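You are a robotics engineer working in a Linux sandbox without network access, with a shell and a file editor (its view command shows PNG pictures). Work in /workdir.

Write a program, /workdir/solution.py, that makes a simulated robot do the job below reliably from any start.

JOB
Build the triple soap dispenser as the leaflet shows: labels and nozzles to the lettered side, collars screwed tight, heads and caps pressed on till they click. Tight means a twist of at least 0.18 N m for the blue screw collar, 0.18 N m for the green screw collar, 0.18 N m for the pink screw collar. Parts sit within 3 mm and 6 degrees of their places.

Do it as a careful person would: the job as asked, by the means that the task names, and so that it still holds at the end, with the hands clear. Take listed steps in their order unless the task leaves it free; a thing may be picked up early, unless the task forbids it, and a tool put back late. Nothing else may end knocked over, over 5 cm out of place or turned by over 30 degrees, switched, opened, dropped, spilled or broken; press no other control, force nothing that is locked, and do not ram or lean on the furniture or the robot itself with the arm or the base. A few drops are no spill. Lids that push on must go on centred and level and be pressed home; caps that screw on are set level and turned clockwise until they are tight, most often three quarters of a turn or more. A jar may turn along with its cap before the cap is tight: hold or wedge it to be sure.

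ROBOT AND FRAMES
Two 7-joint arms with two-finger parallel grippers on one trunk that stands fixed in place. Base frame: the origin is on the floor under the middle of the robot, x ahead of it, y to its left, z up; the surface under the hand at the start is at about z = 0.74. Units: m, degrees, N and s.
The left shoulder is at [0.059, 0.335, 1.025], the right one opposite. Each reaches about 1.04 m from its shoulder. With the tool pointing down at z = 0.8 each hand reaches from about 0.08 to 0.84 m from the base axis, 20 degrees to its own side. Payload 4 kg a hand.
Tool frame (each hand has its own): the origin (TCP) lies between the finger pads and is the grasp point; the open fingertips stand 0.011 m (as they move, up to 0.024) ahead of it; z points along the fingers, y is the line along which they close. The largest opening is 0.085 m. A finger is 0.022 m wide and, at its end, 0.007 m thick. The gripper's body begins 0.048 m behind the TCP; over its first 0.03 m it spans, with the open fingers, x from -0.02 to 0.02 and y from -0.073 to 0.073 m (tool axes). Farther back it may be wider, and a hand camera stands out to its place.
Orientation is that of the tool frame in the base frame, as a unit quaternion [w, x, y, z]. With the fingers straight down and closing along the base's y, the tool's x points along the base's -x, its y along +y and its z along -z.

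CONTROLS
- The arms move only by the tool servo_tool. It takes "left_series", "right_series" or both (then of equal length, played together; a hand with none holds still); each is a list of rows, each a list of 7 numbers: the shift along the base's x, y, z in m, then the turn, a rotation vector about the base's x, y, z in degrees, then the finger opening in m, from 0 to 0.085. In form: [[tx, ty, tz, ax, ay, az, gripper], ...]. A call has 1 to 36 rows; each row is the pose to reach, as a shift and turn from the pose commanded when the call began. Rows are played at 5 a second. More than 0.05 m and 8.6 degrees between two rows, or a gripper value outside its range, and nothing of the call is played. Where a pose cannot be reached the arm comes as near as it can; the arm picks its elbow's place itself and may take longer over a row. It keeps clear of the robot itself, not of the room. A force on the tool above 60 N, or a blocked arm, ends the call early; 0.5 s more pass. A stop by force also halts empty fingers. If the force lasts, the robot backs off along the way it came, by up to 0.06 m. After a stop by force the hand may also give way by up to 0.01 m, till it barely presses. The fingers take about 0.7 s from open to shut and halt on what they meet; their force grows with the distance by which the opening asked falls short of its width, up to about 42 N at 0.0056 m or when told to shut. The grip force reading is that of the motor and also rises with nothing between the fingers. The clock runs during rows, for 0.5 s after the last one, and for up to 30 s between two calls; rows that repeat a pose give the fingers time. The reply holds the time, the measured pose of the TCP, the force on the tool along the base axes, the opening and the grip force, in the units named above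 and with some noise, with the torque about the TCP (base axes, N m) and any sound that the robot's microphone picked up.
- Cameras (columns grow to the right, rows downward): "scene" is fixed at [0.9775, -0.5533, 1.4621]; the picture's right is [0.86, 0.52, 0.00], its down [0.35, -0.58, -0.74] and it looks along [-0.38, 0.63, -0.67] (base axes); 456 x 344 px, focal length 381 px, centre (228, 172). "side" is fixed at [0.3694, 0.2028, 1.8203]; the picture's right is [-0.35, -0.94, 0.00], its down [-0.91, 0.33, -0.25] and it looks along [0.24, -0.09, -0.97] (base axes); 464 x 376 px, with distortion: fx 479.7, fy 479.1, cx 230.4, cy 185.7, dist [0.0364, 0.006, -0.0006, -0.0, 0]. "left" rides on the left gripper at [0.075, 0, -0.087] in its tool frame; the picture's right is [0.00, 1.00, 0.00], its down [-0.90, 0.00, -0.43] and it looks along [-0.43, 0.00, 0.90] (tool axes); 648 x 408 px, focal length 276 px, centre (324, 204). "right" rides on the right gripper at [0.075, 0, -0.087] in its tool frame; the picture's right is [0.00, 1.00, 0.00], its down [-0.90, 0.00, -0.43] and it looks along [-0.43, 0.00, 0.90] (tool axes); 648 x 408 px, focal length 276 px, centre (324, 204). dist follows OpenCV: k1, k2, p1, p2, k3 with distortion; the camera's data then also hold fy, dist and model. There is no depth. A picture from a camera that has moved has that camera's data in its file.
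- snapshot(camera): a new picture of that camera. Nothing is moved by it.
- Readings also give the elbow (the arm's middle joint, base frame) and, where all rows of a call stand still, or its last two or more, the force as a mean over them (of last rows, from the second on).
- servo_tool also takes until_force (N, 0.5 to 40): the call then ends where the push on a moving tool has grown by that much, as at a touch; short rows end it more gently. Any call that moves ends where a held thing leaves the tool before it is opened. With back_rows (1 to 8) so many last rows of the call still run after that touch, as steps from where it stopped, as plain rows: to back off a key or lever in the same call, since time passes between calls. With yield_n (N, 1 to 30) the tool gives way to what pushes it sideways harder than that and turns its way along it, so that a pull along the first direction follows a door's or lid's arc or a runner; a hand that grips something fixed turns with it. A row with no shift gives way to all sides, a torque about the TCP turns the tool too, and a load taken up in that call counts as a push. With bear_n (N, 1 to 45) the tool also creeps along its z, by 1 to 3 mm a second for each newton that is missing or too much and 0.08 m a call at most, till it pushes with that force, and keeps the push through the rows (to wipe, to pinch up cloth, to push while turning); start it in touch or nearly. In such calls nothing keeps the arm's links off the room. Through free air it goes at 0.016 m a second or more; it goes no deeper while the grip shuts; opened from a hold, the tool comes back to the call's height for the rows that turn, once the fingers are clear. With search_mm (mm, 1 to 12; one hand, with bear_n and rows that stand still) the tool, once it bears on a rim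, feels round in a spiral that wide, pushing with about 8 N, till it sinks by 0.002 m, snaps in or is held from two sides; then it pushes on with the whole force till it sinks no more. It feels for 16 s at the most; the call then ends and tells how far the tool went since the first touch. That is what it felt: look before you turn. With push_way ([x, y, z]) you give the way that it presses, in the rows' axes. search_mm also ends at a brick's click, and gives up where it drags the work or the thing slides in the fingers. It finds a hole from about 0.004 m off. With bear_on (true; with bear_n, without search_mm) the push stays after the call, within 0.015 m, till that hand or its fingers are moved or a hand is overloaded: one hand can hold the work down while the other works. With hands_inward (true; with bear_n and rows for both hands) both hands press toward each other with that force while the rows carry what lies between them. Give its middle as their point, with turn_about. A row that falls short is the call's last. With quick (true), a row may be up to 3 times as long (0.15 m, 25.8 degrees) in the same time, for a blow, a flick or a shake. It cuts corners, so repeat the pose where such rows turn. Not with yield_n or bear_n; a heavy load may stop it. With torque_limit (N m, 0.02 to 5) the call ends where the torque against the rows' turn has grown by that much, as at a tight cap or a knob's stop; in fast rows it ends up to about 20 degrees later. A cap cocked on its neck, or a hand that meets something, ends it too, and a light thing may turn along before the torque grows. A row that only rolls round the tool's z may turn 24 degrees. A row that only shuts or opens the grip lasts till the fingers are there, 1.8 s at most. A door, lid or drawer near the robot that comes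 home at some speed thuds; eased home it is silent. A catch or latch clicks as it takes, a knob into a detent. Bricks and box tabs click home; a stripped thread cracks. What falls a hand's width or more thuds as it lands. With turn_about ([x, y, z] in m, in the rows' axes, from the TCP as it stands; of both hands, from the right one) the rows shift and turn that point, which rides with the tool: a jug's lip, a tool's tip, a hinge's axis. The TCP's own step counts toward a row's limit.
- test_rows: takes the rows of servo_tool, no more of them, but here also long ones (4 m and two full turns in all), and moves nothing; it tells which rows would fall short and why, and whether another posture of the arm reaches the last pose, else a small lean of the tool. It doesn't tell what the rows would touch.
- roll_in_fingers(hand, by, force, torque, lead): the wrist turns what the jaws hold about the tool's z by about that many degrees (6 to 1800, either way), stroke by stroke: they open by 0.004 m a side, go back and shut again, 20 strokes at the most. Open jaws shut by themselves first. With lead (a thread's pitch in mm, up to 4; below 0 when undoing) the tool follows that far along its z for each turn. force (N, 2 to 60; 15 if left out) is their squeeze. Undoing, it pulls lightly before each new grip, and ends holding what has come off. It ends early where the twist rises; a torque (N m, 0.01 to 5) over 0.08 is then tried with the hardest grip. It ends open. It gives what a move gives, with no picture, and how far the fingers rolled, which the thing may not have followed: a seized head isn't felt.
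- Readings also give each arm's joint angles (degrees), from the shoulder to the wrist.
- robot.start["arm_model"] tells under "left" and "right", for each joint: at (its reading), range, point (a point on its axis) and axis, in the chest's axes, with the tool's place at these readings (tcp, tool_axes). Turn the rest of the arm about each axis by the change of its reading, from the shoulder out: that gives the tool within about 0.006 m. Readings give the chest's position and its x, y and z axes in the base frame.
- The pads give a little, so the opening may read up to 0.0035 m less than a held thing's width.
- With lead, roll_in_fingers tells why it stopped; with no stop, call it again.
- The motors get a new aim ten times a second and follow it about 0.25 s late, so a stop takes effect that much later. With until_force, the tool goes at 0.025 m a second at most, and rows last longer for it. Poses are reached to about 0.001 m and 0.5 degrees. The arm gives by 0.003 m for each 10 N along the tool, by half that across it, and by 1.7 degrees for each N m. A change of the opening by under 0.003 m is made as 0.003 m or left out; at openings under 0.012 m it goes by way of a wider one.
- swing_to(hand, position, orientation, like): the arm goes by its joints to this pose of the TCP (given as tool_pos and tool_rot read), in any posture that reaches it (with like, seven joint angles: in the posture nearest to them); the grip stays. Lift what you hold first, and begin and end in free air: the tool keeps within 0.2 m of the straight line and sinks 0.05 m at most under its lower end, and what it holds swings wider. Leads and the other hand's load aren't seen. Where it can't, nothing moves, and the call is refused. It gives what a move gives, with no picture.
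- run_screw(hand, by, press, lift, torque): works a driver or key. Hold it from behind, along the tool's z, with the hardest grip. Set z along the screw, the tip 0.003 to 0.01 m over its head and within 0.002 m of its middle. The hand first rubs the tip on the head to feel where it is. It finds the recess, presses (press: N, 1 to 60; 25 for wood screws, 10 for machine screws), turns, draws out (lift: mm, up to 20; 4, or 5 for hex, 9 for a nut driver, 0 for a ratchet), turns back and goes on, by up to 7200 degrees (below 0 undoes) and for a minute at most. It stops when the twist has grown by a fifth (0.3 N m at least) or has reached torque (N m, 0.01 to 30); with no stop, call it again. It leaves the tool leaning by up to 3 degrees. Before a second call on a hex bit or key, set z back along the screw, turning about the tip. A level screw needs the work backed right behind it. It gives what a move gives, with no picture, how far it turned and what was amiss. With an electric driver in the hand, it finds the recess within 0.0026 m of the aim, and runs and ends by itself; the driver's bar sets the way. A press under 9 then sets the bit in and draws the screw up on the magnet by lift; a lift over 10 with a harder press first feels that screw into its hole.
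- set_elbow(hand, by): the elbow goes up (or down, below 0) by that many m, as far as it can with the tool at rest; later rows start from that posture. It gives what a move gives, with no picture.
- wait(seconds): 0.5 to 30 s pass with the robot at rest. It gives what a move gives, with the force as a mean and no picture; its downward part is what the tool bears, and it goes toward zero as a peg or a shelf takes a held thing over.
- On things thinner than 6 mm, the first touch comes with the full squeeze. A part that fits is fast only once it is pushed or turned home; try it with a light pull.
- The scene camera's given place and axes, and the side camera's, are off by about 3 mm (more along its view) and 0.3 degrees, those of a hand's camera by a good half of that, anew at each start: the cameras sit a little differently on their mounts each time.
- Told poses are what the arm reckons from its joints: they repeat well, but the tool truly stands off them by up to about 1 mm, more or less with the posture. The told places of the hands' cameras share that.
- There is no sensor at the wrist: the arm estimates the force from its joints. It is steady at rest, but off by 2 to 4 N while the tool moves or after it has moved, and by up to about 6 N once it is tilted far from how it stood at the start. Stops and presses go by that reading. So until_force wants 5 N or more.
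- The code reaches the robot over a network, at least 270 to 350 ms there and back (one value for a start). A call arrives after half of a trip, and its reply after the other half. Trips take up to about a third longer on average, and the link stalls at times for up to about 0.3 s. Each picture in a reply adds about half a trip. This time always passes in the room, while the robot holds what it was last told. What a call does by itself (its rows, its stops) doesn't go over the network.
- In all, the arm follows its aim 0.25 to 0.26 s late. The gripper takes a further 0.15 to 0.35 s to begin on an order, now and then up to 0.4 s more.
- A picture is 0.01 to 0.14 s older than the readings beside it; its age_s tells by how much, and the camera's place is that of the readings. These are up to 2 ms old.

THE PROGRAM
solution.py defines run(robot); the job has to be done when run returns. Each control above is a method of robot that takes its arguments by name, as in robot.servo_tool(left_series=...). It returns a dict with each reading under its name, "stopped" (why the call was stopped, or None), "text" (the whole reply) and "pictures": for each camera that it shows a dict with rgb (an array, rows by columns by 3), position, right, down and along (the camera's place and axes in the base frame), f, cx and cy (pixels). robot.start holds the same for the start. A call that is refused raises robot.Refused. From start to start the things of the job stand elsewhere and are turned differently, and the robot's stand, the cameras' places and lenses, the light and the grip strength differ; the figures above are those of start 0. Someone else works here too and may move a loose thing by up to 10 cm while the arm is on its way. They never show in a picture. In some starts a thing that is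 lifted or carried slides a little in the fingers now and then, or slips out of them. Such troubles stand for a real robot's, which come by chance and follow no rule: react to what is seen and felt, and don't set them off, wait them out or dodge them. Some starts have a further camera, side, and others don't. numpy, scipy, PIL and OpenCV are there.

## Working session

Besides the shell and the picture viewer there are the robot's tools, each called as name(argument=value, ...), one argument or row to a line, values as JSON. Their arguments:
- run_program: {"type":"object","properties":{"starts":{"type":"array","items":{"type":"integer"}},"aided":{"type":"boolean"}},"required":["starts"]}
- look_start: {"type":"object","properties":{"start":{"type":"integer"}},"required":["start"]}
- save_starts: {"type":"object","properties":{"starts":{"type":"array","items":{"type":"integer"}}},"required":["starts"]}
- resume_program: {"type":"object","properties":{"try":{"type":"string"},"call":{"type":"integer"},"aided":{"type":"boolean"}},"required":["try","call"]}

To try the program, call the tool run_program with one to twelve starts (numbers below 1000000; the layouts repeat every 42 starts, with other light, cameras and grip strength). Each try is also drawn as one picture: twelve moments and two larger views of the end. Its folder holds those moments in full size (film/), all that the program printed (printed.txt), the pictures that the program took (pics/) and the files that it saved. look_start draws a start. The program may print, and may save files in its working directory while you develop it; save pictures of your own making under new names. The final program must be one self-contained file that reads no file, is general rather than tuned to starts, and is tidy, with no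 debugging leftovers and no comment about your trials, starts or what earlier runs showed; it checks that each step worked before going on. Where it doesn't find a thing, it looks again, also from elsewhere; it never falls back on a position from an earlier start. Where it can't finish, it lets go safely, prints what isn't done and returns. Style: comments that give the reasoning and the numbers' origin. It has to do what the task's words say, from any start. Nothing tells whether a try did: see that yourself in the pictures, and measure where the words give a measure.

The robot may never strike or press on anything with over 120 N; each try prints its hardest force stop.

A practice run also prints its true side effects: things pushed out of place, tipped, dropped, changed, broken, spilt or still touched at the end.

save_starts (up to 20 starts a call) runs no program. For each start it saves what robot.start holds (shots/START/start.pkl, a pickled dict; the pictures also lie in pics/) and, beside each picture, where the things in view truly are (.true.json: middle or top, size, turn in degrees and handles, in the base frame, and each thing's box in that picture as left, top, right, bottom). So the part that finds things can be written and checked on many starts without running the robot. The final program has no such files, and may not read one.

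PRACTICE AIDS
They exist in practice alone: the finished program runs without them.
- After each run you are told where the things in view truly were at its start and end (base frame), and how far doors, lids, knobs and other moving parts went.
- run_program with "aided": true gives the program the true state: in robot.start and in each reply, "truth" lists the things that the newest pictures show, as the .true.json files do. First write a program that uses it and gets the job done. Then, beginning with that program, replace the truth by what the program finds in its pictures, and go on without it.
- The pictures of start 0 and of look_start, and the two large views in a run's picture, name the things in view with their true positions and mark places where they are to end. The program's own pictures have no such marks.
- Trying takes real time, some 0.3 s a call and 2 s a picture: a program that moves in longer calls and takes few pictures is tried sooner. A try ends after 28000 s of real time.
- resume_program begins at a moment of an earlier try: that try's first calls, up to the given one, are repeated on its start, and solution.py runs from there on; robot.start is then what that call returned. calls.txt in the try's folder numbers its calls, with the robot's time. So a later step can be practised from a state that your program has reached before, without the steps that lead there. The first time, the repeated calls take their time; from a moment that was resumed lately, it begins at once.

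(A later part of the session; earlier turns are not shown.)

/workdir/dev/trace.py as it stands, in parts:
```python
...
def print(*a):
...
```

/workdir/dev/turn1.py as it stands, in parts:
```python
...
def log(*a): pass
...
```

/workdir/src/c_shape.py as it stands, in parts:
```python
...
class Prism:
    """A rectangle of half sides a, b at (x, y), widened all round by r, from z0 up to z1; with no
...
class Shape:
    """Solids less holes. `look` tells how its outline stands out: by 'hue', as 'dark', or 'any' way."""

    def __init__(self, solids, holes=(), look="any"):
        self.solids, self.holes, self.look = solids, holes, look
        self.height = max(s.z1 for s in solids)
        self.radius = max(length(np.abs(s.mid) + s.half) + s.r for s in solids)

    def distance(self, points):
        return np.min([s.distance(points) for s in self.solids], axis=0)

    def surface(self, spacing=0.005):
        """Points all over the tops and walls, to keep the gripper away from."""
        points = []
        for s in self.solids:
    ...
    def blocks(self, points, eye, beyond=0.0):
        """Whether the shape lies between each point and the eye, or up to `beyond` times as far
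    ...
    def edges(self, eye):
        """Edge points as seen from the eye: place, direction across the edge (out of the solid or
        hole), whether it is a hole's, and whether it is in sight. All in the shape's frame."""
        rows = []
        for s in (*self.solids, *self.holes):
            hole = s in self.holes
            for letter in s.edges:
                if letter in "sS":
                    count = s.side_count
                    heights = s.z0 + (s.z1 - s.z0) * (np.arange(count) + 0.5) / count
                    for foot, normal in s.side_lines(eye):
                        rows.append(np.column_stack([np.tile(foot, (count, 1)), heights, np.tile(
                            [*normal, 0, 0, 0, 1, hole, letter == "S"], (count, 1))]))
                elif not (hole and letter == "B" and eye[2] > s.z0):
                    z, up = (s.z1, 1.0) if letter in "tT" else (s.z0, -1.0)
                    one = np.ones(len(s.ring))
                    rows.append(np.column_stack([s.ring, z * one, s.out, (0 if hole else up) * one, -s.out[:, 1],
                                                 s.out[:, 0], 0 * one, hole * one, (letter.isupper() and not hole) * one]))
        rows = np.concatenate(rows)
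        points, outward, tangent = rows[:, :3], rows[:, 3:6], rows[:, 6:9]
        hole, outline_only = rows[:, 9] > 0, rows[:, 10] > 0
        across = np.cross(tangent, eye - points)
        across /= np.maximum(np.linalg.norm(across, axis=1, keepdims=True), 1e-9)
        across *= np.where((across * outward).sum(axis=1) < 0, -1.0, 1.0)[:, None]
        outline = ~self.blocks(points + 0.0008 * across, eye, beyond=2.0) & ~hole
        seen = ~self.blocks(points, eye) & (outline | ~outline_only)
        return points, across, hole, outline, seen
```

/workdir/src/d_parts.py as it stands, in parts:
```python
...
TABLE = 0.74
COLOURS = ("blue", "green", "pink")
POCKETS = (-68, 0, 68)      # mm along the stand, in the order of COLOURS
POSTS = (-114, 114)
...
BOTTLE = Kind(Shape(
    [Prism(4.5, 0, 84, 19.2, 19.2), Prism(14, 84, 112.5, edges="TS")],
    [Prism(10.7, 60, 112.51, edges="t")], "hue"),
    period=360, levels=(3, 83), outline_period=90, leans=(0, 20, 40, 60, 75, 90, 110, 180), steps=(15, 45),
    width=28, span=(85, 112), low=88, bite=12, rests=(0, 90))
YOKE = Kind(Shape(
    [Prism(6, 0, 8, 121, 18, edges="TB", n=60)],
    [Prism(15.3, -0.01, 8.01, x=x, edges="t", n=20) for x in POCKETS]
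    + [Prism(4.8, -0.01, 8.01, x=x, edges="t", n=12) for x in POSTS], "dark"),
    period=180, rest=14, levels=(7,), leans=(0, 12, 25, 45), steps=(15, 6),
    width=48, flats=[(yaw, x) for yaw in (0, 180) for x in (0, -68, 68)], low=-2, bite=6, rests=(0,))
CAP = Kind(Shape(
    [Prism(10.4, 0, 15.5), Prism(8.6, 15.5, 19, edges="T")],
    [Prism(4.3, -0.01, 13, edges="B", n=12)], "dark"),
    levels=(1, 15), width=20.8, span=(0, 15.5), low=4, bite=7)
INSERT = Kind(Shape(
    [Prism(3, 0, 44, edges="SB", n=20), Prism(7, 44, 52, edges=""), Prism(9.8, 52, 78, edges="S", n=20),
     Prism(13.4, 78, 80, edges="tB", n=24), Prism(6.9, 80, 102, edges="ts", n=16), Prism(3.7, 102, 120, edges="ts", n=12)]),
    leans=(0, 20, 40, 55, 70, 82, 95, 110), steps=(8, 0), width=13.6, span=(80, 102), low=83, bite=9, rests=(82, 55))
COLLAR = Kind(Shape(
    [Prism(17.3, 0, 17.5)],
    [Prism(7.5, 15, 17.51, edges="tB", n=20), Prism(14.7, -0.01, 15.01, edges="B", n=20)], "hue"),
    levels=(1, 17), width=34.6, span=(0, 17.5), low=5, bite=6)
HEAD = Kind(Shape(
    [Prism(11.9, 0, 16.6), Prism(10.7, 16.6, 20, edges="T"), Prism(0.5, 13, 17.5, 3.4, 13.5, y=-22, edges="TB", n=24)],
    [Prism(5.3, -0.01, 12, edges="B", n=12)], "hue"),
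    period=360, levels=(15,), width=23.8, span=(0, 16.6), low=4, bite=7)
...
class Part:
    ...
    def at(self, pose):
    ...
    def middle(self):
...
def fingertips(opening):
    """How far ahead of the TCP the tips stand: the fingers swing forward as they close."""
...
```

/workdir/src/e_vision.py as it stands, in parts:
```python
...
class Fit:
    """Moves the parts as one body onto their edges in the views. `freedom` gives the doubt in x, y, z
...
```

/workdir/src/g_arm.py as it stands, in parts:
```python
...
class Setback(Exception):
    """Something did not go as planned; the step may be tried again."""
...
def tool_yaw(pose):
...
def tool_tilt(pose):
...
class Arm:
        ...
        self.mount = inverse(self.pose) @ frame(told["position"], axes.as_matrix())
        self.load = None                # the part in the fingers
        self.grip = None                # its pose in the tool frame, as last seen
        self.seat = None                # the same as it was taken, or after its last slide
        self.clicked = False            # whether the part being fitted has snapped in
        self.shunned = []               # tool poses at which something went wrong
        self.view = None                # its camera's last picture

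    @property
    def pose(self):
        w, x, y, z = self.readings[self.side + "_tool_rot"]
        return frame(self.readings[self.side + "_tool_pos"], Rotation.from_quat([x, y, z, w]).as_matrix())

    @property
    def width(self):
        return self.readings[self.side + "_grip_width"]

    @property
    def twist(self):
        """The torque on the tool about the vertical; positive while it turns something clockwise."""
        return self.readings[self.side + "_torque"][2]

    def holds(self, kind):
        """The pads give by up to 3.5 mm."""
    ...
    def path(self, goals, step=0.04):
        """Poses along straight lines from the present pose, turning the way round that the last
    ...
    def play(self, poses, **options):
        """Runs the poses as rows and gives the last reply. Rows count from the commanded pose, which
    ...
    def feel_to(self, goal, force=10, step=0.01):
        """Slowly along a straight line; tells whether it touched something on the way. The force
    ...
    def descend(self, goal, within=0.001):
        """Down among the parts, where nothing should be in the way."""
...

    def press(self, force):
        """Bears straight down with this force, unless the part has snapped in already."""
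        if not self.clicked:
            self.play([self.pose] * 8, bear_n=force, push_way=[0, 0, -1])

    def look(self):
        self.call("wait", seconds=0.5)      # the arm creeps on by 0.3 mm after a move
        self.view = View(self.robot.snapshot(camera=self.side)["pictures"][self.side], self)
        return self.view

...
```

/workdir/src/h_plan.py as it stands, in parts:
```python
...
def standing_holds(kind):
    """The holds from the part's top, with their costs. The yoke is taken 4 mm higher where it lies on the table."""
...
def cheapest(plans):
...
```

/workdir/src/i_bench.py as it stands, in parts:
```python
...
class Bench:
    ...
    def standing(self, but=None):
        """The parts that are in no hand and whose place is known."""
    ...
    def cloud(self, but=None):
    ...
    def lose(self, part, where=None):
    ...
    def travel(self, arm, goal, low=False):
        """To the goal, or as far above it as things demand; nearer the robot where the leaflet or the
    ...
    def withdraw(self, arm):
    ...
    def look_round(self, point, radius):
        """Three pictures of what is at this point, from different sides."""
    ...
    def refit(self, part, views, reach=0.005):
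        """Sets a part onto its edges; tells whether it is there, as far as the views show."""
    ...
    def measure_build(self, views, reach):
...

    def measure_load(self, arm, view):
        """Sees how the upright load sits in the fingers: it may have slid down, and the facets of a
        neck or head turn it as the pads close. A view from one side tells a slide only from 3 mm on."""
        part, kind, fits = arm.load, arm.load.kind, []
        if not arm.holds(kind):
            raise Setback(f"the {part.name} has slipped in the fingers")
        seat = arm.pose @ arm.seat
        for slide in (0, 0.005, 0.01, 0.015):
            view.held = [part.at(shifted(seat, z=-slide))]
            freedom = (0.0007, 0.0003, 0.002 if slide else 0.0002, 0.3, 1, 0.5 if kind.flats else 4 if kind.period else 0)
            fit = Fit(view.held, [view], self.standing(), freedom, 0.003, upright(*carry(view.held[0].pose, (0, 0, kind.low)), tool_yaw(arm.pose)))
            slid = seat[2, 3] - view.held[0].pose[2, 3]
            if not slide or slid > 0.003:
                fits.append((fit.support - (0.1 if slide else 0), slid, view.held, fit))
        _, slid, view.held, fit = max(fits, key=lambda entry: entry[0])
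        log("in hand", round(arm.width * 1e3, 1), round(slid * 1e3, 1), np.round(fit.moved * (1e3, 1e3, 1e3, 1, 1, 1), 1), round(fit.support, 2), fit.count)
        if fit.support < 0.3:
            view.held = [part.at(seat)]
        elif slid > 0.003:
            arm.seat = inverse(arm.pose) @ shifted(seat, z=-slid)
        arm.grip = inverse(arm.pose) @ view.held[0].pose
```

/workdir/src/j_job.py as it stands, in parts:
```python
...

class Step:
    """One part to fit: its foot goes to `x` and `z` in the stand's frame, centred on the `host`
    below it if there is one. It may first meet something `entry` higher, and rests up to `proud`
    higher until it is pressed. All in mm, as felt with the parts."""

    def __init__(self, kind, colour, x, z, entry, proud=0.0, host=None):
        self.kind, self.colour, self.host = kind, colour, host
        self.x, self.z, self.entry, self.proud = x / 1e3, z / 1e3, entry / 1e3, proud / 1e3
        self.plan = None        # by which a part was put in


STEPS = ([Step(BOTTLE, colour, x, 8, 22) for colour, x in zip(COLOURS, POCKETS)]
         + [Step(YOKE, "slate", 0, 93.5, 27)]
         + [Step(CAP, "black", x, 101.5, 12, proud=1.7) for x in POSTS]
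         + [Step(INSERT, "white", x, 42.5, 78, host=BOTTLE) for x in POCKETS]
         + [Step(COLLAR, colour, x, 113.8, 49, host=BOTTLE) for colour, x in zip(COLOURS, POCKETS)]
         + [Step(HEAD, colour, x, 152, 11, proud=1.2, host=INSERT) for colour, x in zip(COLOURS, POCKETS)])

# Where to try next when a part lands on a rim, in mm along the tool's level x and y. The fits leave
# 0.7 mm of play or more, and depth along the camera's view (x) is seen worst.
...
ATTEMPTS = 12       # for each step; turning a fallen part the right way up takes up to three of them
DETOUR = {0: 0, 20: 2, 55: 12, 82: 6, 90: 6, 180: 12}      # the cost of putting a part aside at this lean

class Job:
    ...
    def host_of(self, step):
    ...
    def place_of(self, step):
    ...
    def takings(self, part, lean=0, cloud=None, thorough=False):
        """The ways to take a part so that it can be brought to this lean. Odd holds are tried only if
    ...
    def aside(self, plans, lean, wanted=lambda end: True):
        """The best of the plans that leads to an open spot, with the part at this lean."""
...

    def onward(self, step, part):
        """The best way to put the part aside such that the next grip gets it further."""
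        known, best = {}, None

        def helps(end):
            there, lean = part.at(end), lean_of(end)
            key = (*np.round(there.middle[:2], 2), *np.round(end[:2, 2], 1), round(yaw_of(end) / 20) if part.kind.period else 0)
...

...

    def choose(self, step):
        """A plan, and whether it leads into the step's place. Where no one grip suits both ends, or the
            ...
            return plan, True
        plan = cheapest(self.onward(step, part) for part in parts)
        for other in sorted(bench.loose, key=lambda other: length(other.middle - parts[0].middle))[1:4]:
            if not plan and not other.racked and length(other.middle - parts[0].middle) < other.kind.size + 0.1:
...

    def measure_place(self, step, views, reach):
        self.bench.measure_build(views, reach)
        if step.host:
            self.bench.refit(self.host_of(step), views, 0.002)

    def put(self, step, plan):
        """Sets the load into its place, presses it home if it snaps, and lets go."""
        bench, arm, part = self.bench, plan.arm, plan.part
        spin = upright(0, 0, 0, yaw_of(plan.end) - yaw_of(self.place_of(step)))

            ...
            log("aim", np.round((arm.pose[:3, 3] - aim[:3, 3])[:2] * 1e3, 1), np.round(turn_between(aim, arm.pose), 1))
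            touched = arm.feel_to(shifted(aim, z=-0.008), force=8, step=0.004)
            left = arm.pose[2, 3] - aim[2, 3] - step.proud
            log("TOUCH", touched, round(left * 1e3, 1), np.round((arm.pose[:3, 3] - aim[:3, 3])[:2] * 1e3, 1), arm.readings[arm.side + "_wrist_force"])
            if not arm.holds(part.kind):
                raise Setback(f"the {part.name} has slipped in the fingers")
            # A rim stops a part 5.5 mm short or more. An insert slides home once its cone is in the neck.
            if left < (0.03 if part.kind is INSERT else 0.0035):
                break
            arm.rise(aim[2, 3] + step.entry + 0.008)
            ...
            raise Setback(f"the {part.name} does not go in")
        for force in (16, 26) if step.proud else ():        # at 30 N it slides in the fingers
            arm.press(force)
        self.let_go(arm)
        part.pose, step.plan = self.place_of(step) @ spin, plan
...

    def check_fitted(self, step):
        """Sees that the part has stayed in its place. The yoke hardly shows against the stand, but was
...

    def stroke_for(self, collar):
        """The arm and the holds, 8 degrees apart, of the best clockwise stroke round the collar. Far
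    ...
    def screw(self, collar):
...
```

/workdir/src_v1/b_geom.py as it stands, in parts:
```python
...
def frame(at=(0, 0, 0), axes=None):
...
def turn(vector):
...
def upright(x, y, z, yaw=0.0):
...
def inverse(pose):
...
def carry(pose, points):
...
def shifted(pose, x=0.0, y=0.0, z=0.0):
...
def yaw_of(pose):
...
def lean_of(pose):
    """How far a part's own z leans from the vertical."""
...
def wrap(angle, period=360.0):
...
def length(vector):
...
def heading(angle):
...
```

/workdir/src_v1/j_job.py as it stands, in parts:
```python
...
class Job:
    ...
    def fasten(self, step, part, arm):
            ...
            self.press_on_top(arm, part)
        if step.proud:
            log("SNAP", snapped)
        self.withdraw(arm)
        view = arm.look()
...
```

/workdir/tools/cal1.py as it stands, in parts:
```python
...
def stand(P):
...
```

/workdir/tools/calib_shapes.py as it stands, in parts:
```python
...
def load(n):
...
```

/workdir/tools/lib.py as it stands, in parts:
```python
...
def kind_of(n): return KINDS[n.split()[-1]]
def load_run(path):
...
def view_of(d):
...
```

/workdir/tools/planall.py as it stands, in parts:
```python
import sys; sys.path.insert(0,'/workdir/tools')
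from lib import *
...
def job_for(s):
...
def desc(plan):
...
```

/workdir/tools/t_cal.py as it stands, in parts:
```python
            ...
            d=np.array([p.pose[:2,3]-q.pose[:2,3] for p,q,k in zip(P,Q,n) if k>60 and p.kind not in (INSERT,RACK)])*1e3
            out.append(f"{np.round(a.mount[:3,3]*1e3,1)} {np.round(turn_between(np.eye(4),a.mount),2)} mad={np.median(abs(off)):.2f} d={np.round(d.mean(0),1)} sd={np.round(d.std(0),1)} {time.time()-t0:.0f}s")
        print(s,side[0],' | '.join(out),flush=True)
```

```bash
cd /workdir && export OMP_NUM_THREADS=1 OPENBLAS_NUM_THREADS=1 && cat > tools/t_lying.py <<'EOF'
import sys; sys.path.insert(0,'/workdir/tools')
from planall import *
rng=np.random.default_rng(int(sys.argv[1]))
def lay(kind,xy,yaw,lean,spin=0):
    pose=frame((0,0,0),turn((0,0,yaw))@turn((0,lean,0))@turn((0,0,spin)))
    return shifted(pose,*(np.array(xy)-carry(pose,kind.middle)[:2]),TABLE-carry(pose,kind.cloud)[:,2].min())
for name,lean in [a.split(':') for a in sys.argv[3:]]:
  for rep in range(int(sys.argv[2])):
    s=int(rng.integers(42)); job=job_for(s); b=job.bench
    part=[p for p in b.loose if p.name.endswith(name)][0]; part.racked=False
    step=[t for t in STEPS if (t.kind,t.colour)==(part.kind,part.colour)][0]
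    for t in STEPS[:STEPS.index(step)]:
        p=[q for q in b.loose if (q.kind,q.colour)==(t.kind,t.colour)][0]; p.pose=job.place_of(t); b.loose.remove(p); b.fitted.append(p)
    b.loose=[p for p in b.loose if p is part or (p.kind,p.colour)!=(part.kind,part.colour)]
    for _ in range(100):
        xy=(b.room.front+rng.uniform(0.03,0.42),rng.uniform(-.45,.5)); part.pose=lay(part.kind,xy,rng.uniform(0,360),float(lean),rng.choice([0,90,180,270]) if part.kind is BOTTLE else rng.choice([0,180,55,125]))
        if KDTree(b.cloud(part)).query(part.cloud)[0].min()>0.003: break
    out=[]; t0=time.time()
    try:
        for _ in range(6):
            plan,direct=job.choose(step); p=plan.part; out.append(desc(plan).replace(part.name+' ','')); p.pose=plan.end
            if lean_of(p.pose)<21 and not direct: p.pose=upright(*p.pose[:2,3],TABLE,yaw_of(p.pose)); p.front_known=True
            if direct: break
        else: out.append('LOOP')
    except Stuck as e: out.append('STUCK '+str(e))
    print(s,name,np.round(xy,2),'; '.join(out),f'{time.time()-t0:.0f}s',flush=True)
EOF
python3 - <<'EOF'
import re
p='/workdir/src/j_job.py'; s=open(p).read()
s=s.replace("DETOUR = {0: 0, 20: 2, 55: 12, 82: 6, 90: 6, 180: 12}      # the cost of putting a part aside at this lean","DETOUR = {0: 0, 20: 4, 55: 30, 82: 15, 90: 15, 180: 30}      # the cost of putting a part aside at this lean")
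old=s[s.index("    def onward(self"):s.index("    def choose(self")]
new='''    def onward(self, step, part, limit):
        """The best way to put the part aside such that the next grip gets it further for under `limit`."""
        costs, best = {}, None

        def helps(end):
            there, lean = part.at(end), lean_of(end)
            key = (*np.round(there.middle[:2], 2), *np.round(end[:2, 2], 1), round(yaw_of(end) / 20) if part.kind.period else 0)
            if key not in costs:
                plans = self.takings(there, 90 if lean > 135 else 0, self.bench.cloud(part))
                plan = self.direct(step, plans) if part.stands or part.kind is INSERT else cheapest(plans)
                costs[key] = plan.cost if plan else math.inf
            return costs[key] < limit

        for lean in part.kind.rests:
            if not best or best.cost > DETOUR[lean] + 3:
                best = cheapest([best, self.aside(self.takings(part, lean, thorough=True), lean, helps if part.stands or lean > 45 else lambda end: True)])
        return best

'''
s=s.replace(old,new)
s=s.replace("        plan = cheapest(self.onward(step, part) for part in parts)\n","        plan = cheapest(self.onward(step, part, 9) for part in parts) or cheapest(self.onward(step, part, math.inf) for part in parts)\n")
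open(p,'w').write(s)
EOF
(timeout 550 python3 tools/t_lying.py 1 6 bottle:90 cap:90 cap:180 > /tmp/a.txt 2>&1 &) ; timeout 550 python3 tools/t_lying.py 2 5 collar:180 collar:90 head:180 head:90 insert:82 > /tmp/b.txt 2>&1; sleep 5; cat /tmp/a.txt /tmp/b.txt
```

```text
19 bottle [ 0.85 -0.31] r c21 t-30>-30 l90>90; r c8 t-37>53 l90>0; r c2 t10>10 l0>0 2s
10 bottle [0.49 0.48] l c9 t45>-45 l90>0; l c2 t-0>-0 l0>0 0s
30 bottle [0.66 0.36] l c8 t-37>53 l90>0; l c1 t-0>-0 l0>0 1s
10 bottle [0.63 0.03] l c5 t45>-45 l90>0; l c1 t-0>-0 l0>0 0s
31 bottle [0.54 0.23] r c7 t45>-45 l90>0; l c0 t-0>-0 l0>0 0s
11 bottle [0.35 0.16] r c8 t-37>53 l90>0; r c1 t-0>-0 l0>0 0s
40 cap [0.35 0.01] r c15 t8>7 l90>90; l c9 t38>-33 l90>20; r c3 t-0>-0 l0>0 5s
17 cap [0.74 0.39] l c9 t37>-32 l90>20; l c6 t-30>-30 l0>0 1s
11 cap [0.29 0.33] l c9 t37>-33 l90>20; l c3 t-0>-0 l0>0 2s
15 cap [0.56 0.21] l c9 t-37>33 l90>20; l c3 t-0>-0 l0>0 2s
16 cap [ 0.39 -0.2 ] l c9 t37>-33 l90>20; l c3 t-0>-0 l0>0 2s
4 cap [0.58 0.37] l c9 t-37>33 l90>20; l c3 t-0>-0 l0>0 2s
3 cap [0.43 0.27] l c24 t45>-45 l180>90; r c8 t-37>33 l90>20; r c3 t-0>-0 l0>0 5s
32 cap [ 0.42 -0.05] l c24 t-45>45 l180>90; l c8 t30>-40 l90>20; l c3 t-0>-0 l0>0 4s
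24 cap [0.62 0.35] l c24 t45>-45 l180>90; l c8 t-30>40 l90>20; r c4 t-20>-20 l0>0 3s
24 cap [ 0.57 -0.1 ] l c23 t45>-45 l180>90; r c8 t-37>33 l90>20; r c4 t-20>-20 l0>0 4s
1 cap [ 0.43 -0.15] r c24 t45>-45 l180>90; l c9 t-30>40 l90>20; r c3 t-0>-0 l0>0 6s
38 cap [0.69 0.29] l c23 t45>-45 l180>90; l c8 t-37>33 l90>20; l c3 t-0>-0 l0>0 5s
35 collar [0.34 0.32] r c22 t45>-45 l180>90; l c8 t-45>45 l90>0; r c2 t-0>-0 l0>0 6s
14 collar [ 0.78 -0.27] r c23 t45>-45 l180>90; r c7 t45>-45 l90>0; r c5 t-30>-30 l0>0 2s
23 collar [0.65 0.2 ] l c22 t45>-45 l180>90; r c7 t45>-45 l90>0; l c2 t-0>-0 l0>0 5s
1 collar [ 0.62 -0.15] r c23 t45>-45 l180>90; l c7 t45>-45 l90>0; l c2 t-10>-10 l0>0 4s
19 collar [ 0.75 -0.35] r c23 t-45>45 l180>90; l c7 t-30>40 l90>20; l c2 t-0>-0 l0>0 4s
8 collar [0.6 0.2] l c9 t30>-40 l90>20; l c2 t-0>-0 l0>0 4s
27 collar [0.42 0.04] l c7 t-45>45 l90>0; r c2 t-0>-0 l0>0 3s
36 collar [0.59 0.4 ] l c10 t30>-40 l90>20; l c2 t-0>-0 l0>0 4s
34 collar [0.57 0.21] l c7 t-45>45 l90>0; l c2 t-0>-0 l0>0 3s
21 collar [ 0.58 -0.35] r c12 t30>-40 l90>20; r c3 t-20>-20 l0>0 1s
29 head [0.57 0.4 ] l c21 t-45>45 l180>90; r c7 t-37>33 l90>20; r c2 t-10>-10 l0>0 2s
16 head [0.77 0.11] r c21 t-45>45 l180>90; r c6 t45>-45 l90>0; r c2 t-10>-10 l0>0 2s
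17 head [ 0.49 -0.29] l c23 t45>-45 l180>90; r c10 t-45>45 l90>0; r c1 t-0>-0 l0>0 3s
25 head [ 0.4  -0.43] l c22 t-45>45 l180>90; r c9 t37>-32 l90>20; r c2 t10>10 l0>0 3s
4 head [0.78 0.26] l c21 t-45>45 l180>90; l c6 t45>-45 l90>0; l c2 t-0>-0 l0>0 3s
37 head [0.47 0.47] l c16 t-15>55 l90>20; l c2 t-0>-0 l0>0 0s
4 head [ 0.63 -0.41] r c16 t-22>48 l90>20; l c2 t-10>-10 l0>0 1s
20 head [ 0.7  -0.44] r c11 t-30>40 l90>20; r c1 t-0>-0 l0>0 1s
20 head [ 0.71 -0.35] r c17 t-0>0 l90>90; l c15 t45>-25 l90>20; r c1 t-0>-0 l0>0 9s
21 head [ 0.55 -0.25] l c14 t45>-25 l90>20; l c2 t-10>-10 l0>0 1s
32 insert [ 0.51 -0.18] l c16 t-16>-16 l82>82; r c8 t-22>60 l82>0 1s
19 insert [ 0.78 -0.39] r c16 t-22>60 l82>0 0s
19 insert [0.74 0.41] l c16 t8>8 l82>82; l c9 t-22>60 l82>0 1s
33 insert [0.49 0.48] r c8 t-44>37 l82>0 0s
3 insert [0.64 0.33] l c8 t-37>45 l82>0 0s
```

```bash
cd /workdir && cat tools/t_hand.py; python3 - <<'EOF'
import pickle
H=pickle.load(open('/workdir/held.pkl','rb')); print(len(H),type(H[0]), [type(x) for x in H[0]] if not isinstance(H[0],dict) else H[0].keys())
EOF
```

```text
import sys; sys.path.insert(0,'/workdir/tools')
from lib import *
out=[]
for s in range(100,112):
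    for d in load_run(f'021_start{s}'):
        if d['load'] and d['truth']:
            K=kind_of(d['load'][0]); key={BOTTLE:'bottle',YOKE:'yoke p',CAP:'lock',INSERT:'insert',COLLAR:'collar',HEAD:'head'}[K]
            c=carry(d['tool']@d['load'][2],(0,-0.012*(K is HEAD),K.shape.height/2))
            ts=[t for t in d['truth'] if key in t['name'] and length(c-t['centre'])<0.03]
            if ts: d['true']=min(ts,key=lambda t:length(c-t['centre'])); d['s']=s; out.append(d)
pickle.dump(out,open('/workdir/held.pkl','wb')); print(len(out))
616 <class 'dict'> dict_keys(['position', 'right', 'down', 'along', 'f', 'cx', 'cy', 'age_s', 'png', 'tool', 'side', 'width', 'tag', 'n', 'mount', 'truth', 'load', 'parts', 'true', 's'])
```

```bash
cd /workdir && export OMP_NUM_THREADS=1 OPENBLAS_NUM_THREADS=1 && python3 - <<'EOF'
p='/workdir/src/c_shape.py'; s=open(p).read()
s=s.replace('''    """Solids less holes. `look` tells how its outline stands out: by 'hue', as 'dark', or 'any' way."""

    def __init__(self, solids, holes=(), look="any"):
        self.solids, self.holes, self.look = solids, holes, look
''','''    """Solids less holes. `look` tells how its outline stands out: by 'hue', as 'dark', or 'any' way.
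    Edges behind the shape `blind` are not used."""

    def __init__(self, solids, holes=(), look="any", blind=None):
        self.solids, self.holes, self.look, self.blind = solids, holes, look, blind
''')
s=s.replace('''        seen = ~self.blocks(points, eye) & (outline | ~outline_only)
''','''        seen = ~self.blocks(points, eye) & (outline | ~outline_only)
        if self.blind:
            seen &= ~self.blind.blocks(points, eye)
''')
open(p,'w').write(s)
p='/workdir/src/d_parts.py'; s=open(p).read()
s=s.replace('''    [Prism(10.7, 60, 112.51, edges="t")], "hue"),
''','''    [Prism(10.7, 60, 112.51, edges="t")], "hue",
    blind=Shape([Prism(3.5, 20, 70, 16, y=-24)])),      # at a slant, its label would be taken for its outline
''')
open(p,'w').write(s)
EOF
cat > tools/t_hand.py <<'EOF'
import sys; sys.path.insert(0,'/workdir/tools')
from lib import *
out=[]
for run in sys.argv[1:]:
    seat=None
    for d in load_run(run):
        if not d['load']: seat=None; continue
        if seat is None: seat=d['load'][2]; k=0
        k+=1
        if not d['truth'] or k>4: continue
        d['load']=(*d['load'][:2],seat)
        K=kind_of(d['load'][0]); key={BOTTLE:'bottle',YOKE:'yoke p',CAP:'lock',INSERT:'insert',COLLAR:'collar',HEAD:'head'}[K]
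        c=carry(d['tool']@seat,(0,-0.012*(K is HEAD),K.shape.height/2))
        ts=[t for t in d['truth'] if key in t['name'] and length(c-t['centre'])<0.03]
        if ts: d['true']=min(ts,key=lambda t:length(c-t['centre'])); d['s']=run; d['err']=d['true']['centre']-c; del d['truth']; d['truth']=None; out.append(d)
pickle.dump(out,open('/workdir/held.pkl','wb')); print(len(out))
EOF
python3 tools/t_hand.py $(ls runs | grep -E '^02[14]_')
cat > tools/t_hand2.py <<'EOF'
import sys; sys.path.insert(0,'/workdir/tools')
from lib import *
H=pickle.load(open('/workdir/held.pkl','rb')); R=[]
for d in H:
    v=view_of(d); part=v.held[0]; kind=part.kind; seat=part.pose; row=[]
    for slide in (0,0.005,0.01,0.015):
        v.held=[part.at(shifted(seat,z=-slide))]
        freedom=(0.0001,0.0002,0.002 if slide else 0.0002,0.1,0.1,0.5 if kind.flats else 4 if kind.period else 0)
        fit=Fit(v.held,[v],v.parts,freedom,0.003,upright(*carry(v.held[0].pose,(0,0,kind.low)),tool_yaw(v.tool)))
        row.append((fit.support,(seat[2,3]-v.held[0].pose[2,3])*1e3,fit.moved[0]*1e3,fit.moved[5],fit.count))
    ty=wrap(d['true']['yaw']-yaw_of(seat),kind.period) if kind.period else 0
    R.append((d['load'][0].split()[-1],d['s'],d['n'],-d['err'][2]*1e3,d['true']['tilt'],ty,np.array(row)))
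pickle.dump(R,open('/tmp/R.pkl','wb'))
EOF
python3 tools/t_hand2.py; cat > /tmp/an.py <<'EOF'
import pickle,numpy as np
R=pickle.load(open('/tmp/R.pkl','rb'))
for pen in (0.05,0.1,0.15,0.2):
    bad=[];ye={}
    for k,s,n,tz,tt,ty,row in R:
        sc=row[:,0]-pen*(np.arange(4)>0); sc[1:][row[1:,1]<2.5]=-1
        b=sc.argmax(); est=row[b,1] if b and row[b,0]>.3 else 0
        if abs(est-tz)>2.5: bad.append(f'{k[:4]}{s[9:]}:{n} {tz:.0f}/{est:.0f} t{tt}')
        if k in('bottle','head','yoke'): ye.setdefault(k,[]).append((ty-row[b,3],ty))
    print(pen,len(R),sum(r[3]>2.5 for r in R),len(bad),bad[:14])
print({k:(np.round(np.mean(v,0),2),np.round(np.std(v,0),2),np.round(np.abs(v).max(0),1)) for k,v in ye.items()})
EOF
python3 /tmp/an.py
```

```text
731
0.05 731 12 26 ['bott101:16 -1/13 t0', 'bott101:17 -0/16 t0', 'bott101:18 -1/16 t0', 'bott101:19 -1/9 t0', 'inse101:65 0/3 t0', 'bott102:15 -1/3 t0', 'bott102:24 -0/3 t0', 'bott102:25 -1/3 t0', 'bott102:26 -0/3 t0', 'inse102:73 -1/3 t0', 'head102:113 0/5 t0', 'bott103:17 0/3 t0', 'bott103:19 -0/3 t0', 'bott103:35 0/4 t0']
0.1 731 12 16 ['bott101:18 -1/16 t0', 'inse101:65 0/3 t0', 'bott102:15 -1/3 t0', 'bott102:25 -1/3 t0', 'bott102:26 -0/3 t0', 'bott103:17 0/3 t0', 'bott103:35 0/4 t0', 'bott103:36 -1/4 t0', 'bott103:37 -0/4 t0', 'inse106:58 -0/3 t0', 'head108:116 -0/3 t0', 'head111:116 0/3 t0', 'head111:118 -1/3 t0', 'bott4:15 4/0 t1']
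0.15 731 12 8 ['inse101:65 0/3 t0', 'bott103:35 0/4 t0', 'bott103:37 -0/4 t0', 'inse106:58 -0/3 t0', 'head108:116 -0/3 t0', 'bott4:15 4/0 t1', 'bott4:16 4/0 t1', 'bott4:17 4/0 t0']
0.2 731 12 5 ['bott103:37 -0/4 t0', 'head108:116 -0/3 t0', 'bott4:15 4/0 t1', 'bott4:16 4/0 t1', 'bott4:17 4/0 t0']
{'bottle': (array([ 0.12, -0.1 ]), array([1.72, 1.06]), array([8.6, 3.4])), 'yoke': (array([ 0.03, -0.01]), array([0.33, 0.34]), array([0.6, 0.7])), 'head': (array([6.35, 6.3 ]), array([56.19, 57.3 ]), array([177.7, 177.9]))}
```

```bash
cd /workdir && export OMP_NUM_THREADS=1 OPENBLAS_NUM_THREADS=1 && sed -i 's/freedom=(0.0001,0.0002,0.002 if slide else 0.0002,0.1,0.1,/freedom=(float(sys.argv[1]),0.0003,0.002 if slide else 0.0002,0.3,float(sys.argv[2]),/; s#/tmp/R.pkl#/tmp/R'"'"'+sys.argv[3]+'"'"'.pkl#' tools/t_hand2.py && (python3 tools/t_hand2.py 0.0007 1 a & python3 tools/t_hand2.py 0.0004 0.3 b; wait) && cat > /tmp/an.py <<'EOF'
import pickle,numpy as np,sys
for f in sys.argv[1:]:
  R=pickle.load(open(f'/tmp/R{f}.pkl','rb'))
  for pen,px in ((0.1,0),(0.1,0.1),(0.05,0.1),(0.05,0.2),(0.1,0.2)):
    bad=[];ye={}
    for k,s,n,tz,tt,ty,row in R:
        sc=row[:,0]-pen*(np.arange(4)>0)-px*abs(row[:,2]); sc[1:][row[1:,1]<2.5]=-1
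        b=sc.argmax(); est=row[b,1] if b and row[b,0]>.3 else 0
        if abs(est-tz)>2.5: bad.append(f'{k[:4]}{s[9:]}:{n} {tz:.0f}/{est:.0f}')
        if k in('bottle','head') and abs(ty)<20: ye.setdefault(k+s[:3],[]).append((ty-row[b,3],ty,ty-.6*row[b,3]))
    print(f,pen,px,len(bad),bad[:10])
  for k,v in ye.items(): print(k,np.round(np.mean(v,0),2),np.round(np.std(v,0),2),np.round(np.abs(v).max(0),1))
EOF
python3 /tmp/an.py a b
```

```text
a 0.1 0 24 ['inse101:67 -0/4', 'inse101:72 -0/5', 'inse101:73 -1/5', 'bott102:35 0/3', 'cap103:57 -0/14', 'cap103:58 -1/3', 'inse106:58 -0/17', 'inse106:59 -0/6', 'inse106:60 -0/5', 'cap108:67 -1/5']
a 0.1 0.1 14 ['inse101:66 0/3', 'inse101:72 -0/3', 'inse101:73 -1/4', 'bott102:35 0/3', 'cap103:57 -0/14', 'cap103:58 -1/3', 'inse106:58 -0/17', 'inse106:59 -0/4', 'inse106:60 -0/3', 'head112:85 -0/3']
a 0.05 0.1 29 ['inse101:65 0/3', 'inse101:66 0/3', 'inse101:72 -0/3', 'inse101:73 -1/4', 'bott102:33 -1/3', 'bott102:35 0/3', 'cap103:57 -0/14', 'cap103:58 -1/3', 'inse103:74 0/4', 'inse103:76 -1/3']
a 0.05 0.2 34 ['inse101:65 0/3', 'inse101:66 0/3', 'inse101:72 -0/3', 'inse101:73 -1/4', 'bott102:23 -1/3', 'bott102:24 -0/3', 'bott102:25 -1/3', 'bott102:26 -0/3', 'bott102:33 -1/3', 'bott102:35 0/3']
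a 0.1 0.2 21 ['inse101:65 0/3', 'inse101:66 0/3', 'inse101:72 -0/3', 'inse101:73 -1/4', 'bott102:24 -0/3', 'bott102:25 -1/3', 'bott102:26 -0/3', 'bott102:33 -1/3', 'bott102:35 0/3', 'cap103:57 -0/14']
bottle021 [-0.05 -0.22 -0.12] [0.73 1.05 0.7 ] [3.4 3.4 2.7]
head021 [0.22 0.33 0.26] [0.54 0.97 0.59] [2.  2.8 1.8]
bottle024 [0.12 0.17 0.14] [0.7  1.03 0.69] [2.  3.4 1.8]
head024 [ 0.02 -0.05 -0.01] [0.69 0.64 0.62] [1.3 1.6 1.1]
b 0.1 0 9 ['inse101:67 -0/3', 'inse101:72 -0/3', 'inse101:73 -1/4', 'inse102:72 0/17', 'inse103:75 -0/3', 'cap108:67 -1/4', 'head108:116 -0/4', 'head108:117 1/4', 'head113:124 -1/4']
b 0.1 0.1 8 ['inse101:65 0/3', 'inse101:67 -0/3', 'inse101:73 -1/3', 'inse102:72 0/17', 'inse103:75 -0/3', 'head108:116 -0/4', 'head108:117 1/4', 'head113:124 -1/4']
b 0.05 0.1 18 ['inse101:65 0/3', 'inse101:67 -0/3', 'inse101:72 -0/3', 'inse101:73 -1/3', 'bott102:24 -0/3', 'bott102:25 -1/3', 'inse102:66 -0/16', 'inse102:71 0/16', 'inse102:72 0/17', 'inse103:75 -0/3']
b 0.05 0.2 20 ['inse101:65 0/3', 'inse101:67 -0/3', 'inse101:72 -0/3', 'inse101:73 -1/3', 'bott102:24 -0/3', 'bott102:25 -1/3', 'bott102:26 -0/3', 'inse102:66 -0/16', 'inse102:71 0/16', 'inse102:72 0/17']
b 0.1 0.2 12 ['inse101:65 0/3', 'inse101:67 -0/3', 'inse101:73 -1/3', 'bott102:24 -0/3', 'bott102:25 -1/3', 'inse102:71 0/16', 'inse102:72 0/17', 'inse103:75 -0/3', 'inse103:76 -1/3', 'inse106:58 -0/19']
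bottle021 [-0.07 -0.22 -0.13] [0.78 1.05 0.73] [3.7 3.4 2.9]
head021 [0.23 0.33 0.27] [0.66 0.97 0.68] [2.1 2.8 2.4]
bottle024 [0.13 0.17 0.15] [0.66 1.03 0.68] [1.7 3.4 1.8]
head024 [-0.02 -0.05 -0.03] [0.76 0.64 0.66] [1.7 1.6 1.5]
```

```bash
cd /workdir && python3 - <<'EOF'
def sub(path,old,new,end=None):
    p='/workdir/src/'+path; s=open(p).read()
    if end is None:
        assert s.count(old)==1,(path,old,s.count(old)); s=s.replace(old,new)
    else:
        a=s.index(old); b=s.index(end,a) if end else len(s); s=s[:a]+new+s[b:]
    open(p,'w').write(s)

sub('i_bench.py','    def measure_load(self','''    def measure_load(self, arm, view):
        """Sees how the upright load sits in the fingers: a big one may have slid down, which one view
        tells from 3 mm on, and the facets of a neck or head turn it as the pads close. The place of
        a round part is known better from how it was taken than it can be seen here."""
        part, kind, fits = arm.load, arm.load.kind, []
        if not arm.holds(kind):
            raise Setback(f"the {part.name} has slipped in the fingers")
        if not kind.period:
            return
        seat = arm.pose @ arm.seat
        for slide in (0, 0.005, 0.01, 0.015) if kind.size > 0.05 else (0,):
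            view.held = [part.at(shifted(seat, z=-slide))]
            freedom = (0.0004, 0.0003, 0.002 if slide else 0.0002, 0.3, 0.3, 0.5 if kind.flats else 4)
            fit = Fit(view.held, [view], self.standing(), freedom, 0.003, upright(*carry(view.held[0].pose, (0, 0, kind.low)), tool_yaw(arm.pose)))
            slid = seat[2, 3] - view.held[0].pose[2, 3]
            if not slide or slid > 0.003:
                fits.append((fit.support - (0.1 if slide else 0), slid, view.held, fit))
        _, slid, view.held, fit = max(fits, key=lambda entry: entry[0])
        log("in hand", round(arm.width * 1e3, 1), round(slid * 1e3, 1), np.round(fit.moved * (1e3, 1e3, 1e3, 1, 1, 1), 1), round(fit.support, 2), fit.count)
        if fit.support < 0.3:
            view.held = [part.at(seat)]
        elif kind is HEAD:
            view.held = [part.at(seat @ upright(0, 0, 0, fit.moved[5]))]
        elif slid > 0.003:
            arm.seat = inverse(arm.pose) @ shifted(seat, z=-slid)
        arm.grip = inverse(arm.pose) @ view.held[0].pose
''','')

sub('g_arm.py','    def press(self','''    def press(self, forces, idle):
        """Bears straight down with one force after the other until the part snaps in, then eases off.
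        The arm gives unevenly, and the side force that this brings jams the part. So each round
        yields to it, as counted from the `idle` reading, and circles a little to break the friction."""
        start = self.pose[2, 3]

        def bear(force, radius):
            aside = np.clip(0.00025 * (self.force - idle), -0.002, 0.002) * (1, 1, 0)
            poses = [shifted(self.pose, *(aside + radius * heading(60 * k) * (k < 6))) for k in range(9 if radius else 5)]
            self.play(poses, bear_n=force, push_way=[0, 0, -1])
            log("bear", force, np.round(aside[:2] * 1e3, 1), np.round(self.force - idle, 1), round((start - self.pose[2, 3]) * 1e3, 1), self.clicked)

        for count, force in enumerate(forces):
            if not self.clicked and start - self.pose[2, 3] < 0.003:        # further down, the pads are sliding
                bear(force, min(0.0004 * count, 0.0012))
        bear(6, 0)

''','    def look(self')
sub('g_arm.py','''    @property
    def twist(self):''','''    @property
    def force(self):
        return np.array(self.readings[self.side + "_wrist_force"])

    @property
    def twist(self):''')

sub('j_job.py','class Step:','''class Step:
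    """One part to fit: its foot goes to `x` and `z` in the stand's frame, centred on the `host`
    below it if there is one. It may first meet something `entry` higher, has passed every rim once
    it is `inside` higher, and rests `proud` higher until it is pressed. All in mm, as felt with the parts."""

    def __init__(self, kind, colour, x, z, entry, inside, proud=0.0, host=None):
        self.kind, self.colour, self.host = kind, colour, host
        self.x, self.z, self.entry, self.inside, self.proud = np.divide((x, z, entry, inside, proud), 1e3)
        self.plan = None        # by which a part was put in


STEPS = ([Step(BOTTLE, colour, x, 8, 22, 10) for colour, x in zip(COLOURS, POCKETS)]
         + [Step(YOKE, "slate", 0, 93.5, 27, 4.5)]
         + [Step(CAP, "black", x, 101.5, 12, 5.2, proud=1.7) for x in POSTS]
         + [Step(INSERT, "white", x, 42.5, 78, 30, host=BOTTLE) for x in POCKETS]
         + [Step(COLLAR, colour, x, 113.8, 49, 4, host=BOTTLE) for colour, x in zip(COLOURS, POCKETS)]
         + [Step(HEAD, colour, x, 152, 11, 6, proud=1.2, host=COLLAR) for colour, x in zip(COLOURS, POCKETS)])

''','# Where to try next')
sub('j_job.py','    def measure_place(self','''    def measure_place(self, step, views, reach):
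        """A host stands within a millimetre of its pocket's middle."""
        self.bench.measure_build(views, reach)
        if step.host:
            host = self.host_of(step)
            host.pose = frame((*carry(self.bench.stand.pose, (step.x, 0, 0))[:2], host.pose[2, 3]), host.pose[:3, :3])
            self.bench.refit(host, views, 0.002)

''','    def put(self')
sub('j_job.py','''            touched = arm.feel_to(shifted(aim, z=-0.008), force=8, step=0.004)
            left = arm.pose[2, 3] - aim[2, 3] - step.proud
            log("TOUCH", touched, round(left * 1e3, 1), np.round((arm.pose[:3, 3] - aim[:3, 3])[:2] * 1e3, 1), arm.readings[arm.side + "_wrist_force"])
''','''            idle = arm.force
            arm.feel_to(shifted(aim, z=-0.008), force=8, step=0.004)
            log("TOUCH", x, round((arm.pose[2, 3] - aim[2, 3] - step.proud) * 1e3, 1), np.round((arm.pose[:3, 3] - aim[:3, 3])[:2] * 1e3, 1), np.round(arm.force - idle, 1))
''')
sub('j_job.py','''            # A rim stops a part 5.5 mm short or more. An insert slides home once its cone is in the neck.
            if left < (0.03 if part.kind is INSERT else 0.0035):
''','''            if arm.pose[2, 3] - aim[2, 3] < step.inside:
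''')
sub('j_job.py','''        for force in (16, 26) if step.proud else ():        # at 30 N it slides in the fingers
            arm.press(force)
''','''        if step.proud:
            arm.press((14, 20, 20, 25, 25, 30), idle)       # from 22 to 30 N on, it slides in the fingers
''')
sub('j_job.py','    def check_fitted(self','''    def take_back(self, step):
        """Counts the step's part as loose again."""
        self.bench.fitted.remove(step.plan.part)
        self.bench.loose.append(step.plan.part)
        step.plan = None

    def check_fitted(self, step):
        """Sees that the part has stayed in its place. The yoke hardly shows against the stand, but was
        felt to go down over pins and necks, which it cannot leave. A head cannot be turned after its click."""
        bench, arm, part = self.bench, step.plan.arm, step.plan.part
        bench.withdraw(arm)
        view = arm.look()
        bench.measure_build([view], 0.002)
        if part.kind is not YOKE and not bench.refit(part, [view], 0.003) and not bench.refit(part, bench.look_round(part.middle, 0.02), 0.003):
            self.take_back(step)
            bench.lose(part)
            raise Setback(f"the {part.name} has not stayed in its place")
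        log("FITTED", part.name, np.round((part.pose - self.place_of(step))[:2, 3] * 1e3, 1), round(wrap(yaw_of(part.pose) - yaw_of(self.place_of(step)), part.kind.period or 1), 1), arm.clicked)
        if part.kind is HEAD and not arm.clicked and abs(wrap(yaw_of(part.pose) - yaw_of(bench.stand.pose))) > 3:
            self.take_back(step)
            raise Setback(f"the {part.name} has turned")

    def secure(self, step):
        self.check_fitted(step)
        if step.proud and not step.plan.arm.clicked:
            self.press_on_top(step.plan)
            self.check_fitted(step)
        if step.kind is COLLAR:
            self.screw(step)

    def press_on_top(self, plan):
        """With the shut fingertips, as upright as can be, and their lowest edge over the part's axis."""
        arm, part = plan.arm, plan.part
        hold = (cheapest(takings([arm], part, standing_holds(part.kind), self.bench.cloud(part))) or plan).hold
        axes = (part.pose @ hold)[:3, :3]
        edge = 0.011 * np.sign(axes[2, 0]) if abs(axes[2, 0]) > 0.1 else 0.0
        tool = frame(carry(part.pose, (0, 0, part.kind.shape.height)), axes) @ frame((edge, 0, -fingertips(0)))
        log("TOP", round(tool_tilt(tool)))
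        arm.opening = 0.0
        self.bench.travel(arm, shifted(tool, z=0.03))
        arm.descend(shifted(tool, z=0.008))
        idle = arm.force
        arm.feel_to(shifted(tool, z=-0.005), force=6, step=0.004)
        arm.press((14, 20, 25, 30, 35, 40, 45, 45), idle)
        if not arm.clicked:
            raise Setback(f"the {part.name} has not clicked")

''','    def stroke_for(self')
EOF
grep -n "def screw" -A36 src/j_job.py | head -5
```

```text
345:    def screw(self, collar):
346-        bench = self.bench
347-        arm, holds = self.stroke_for(collar)
348-        log("SCREW", arm.side, len(holds), "tilt", round(180 - lean_of(holds[0])), "roll", round(arm.roll(collar.pose @ holds[0])))
349-        arm.opening = COLLAR.width + 0.008
```

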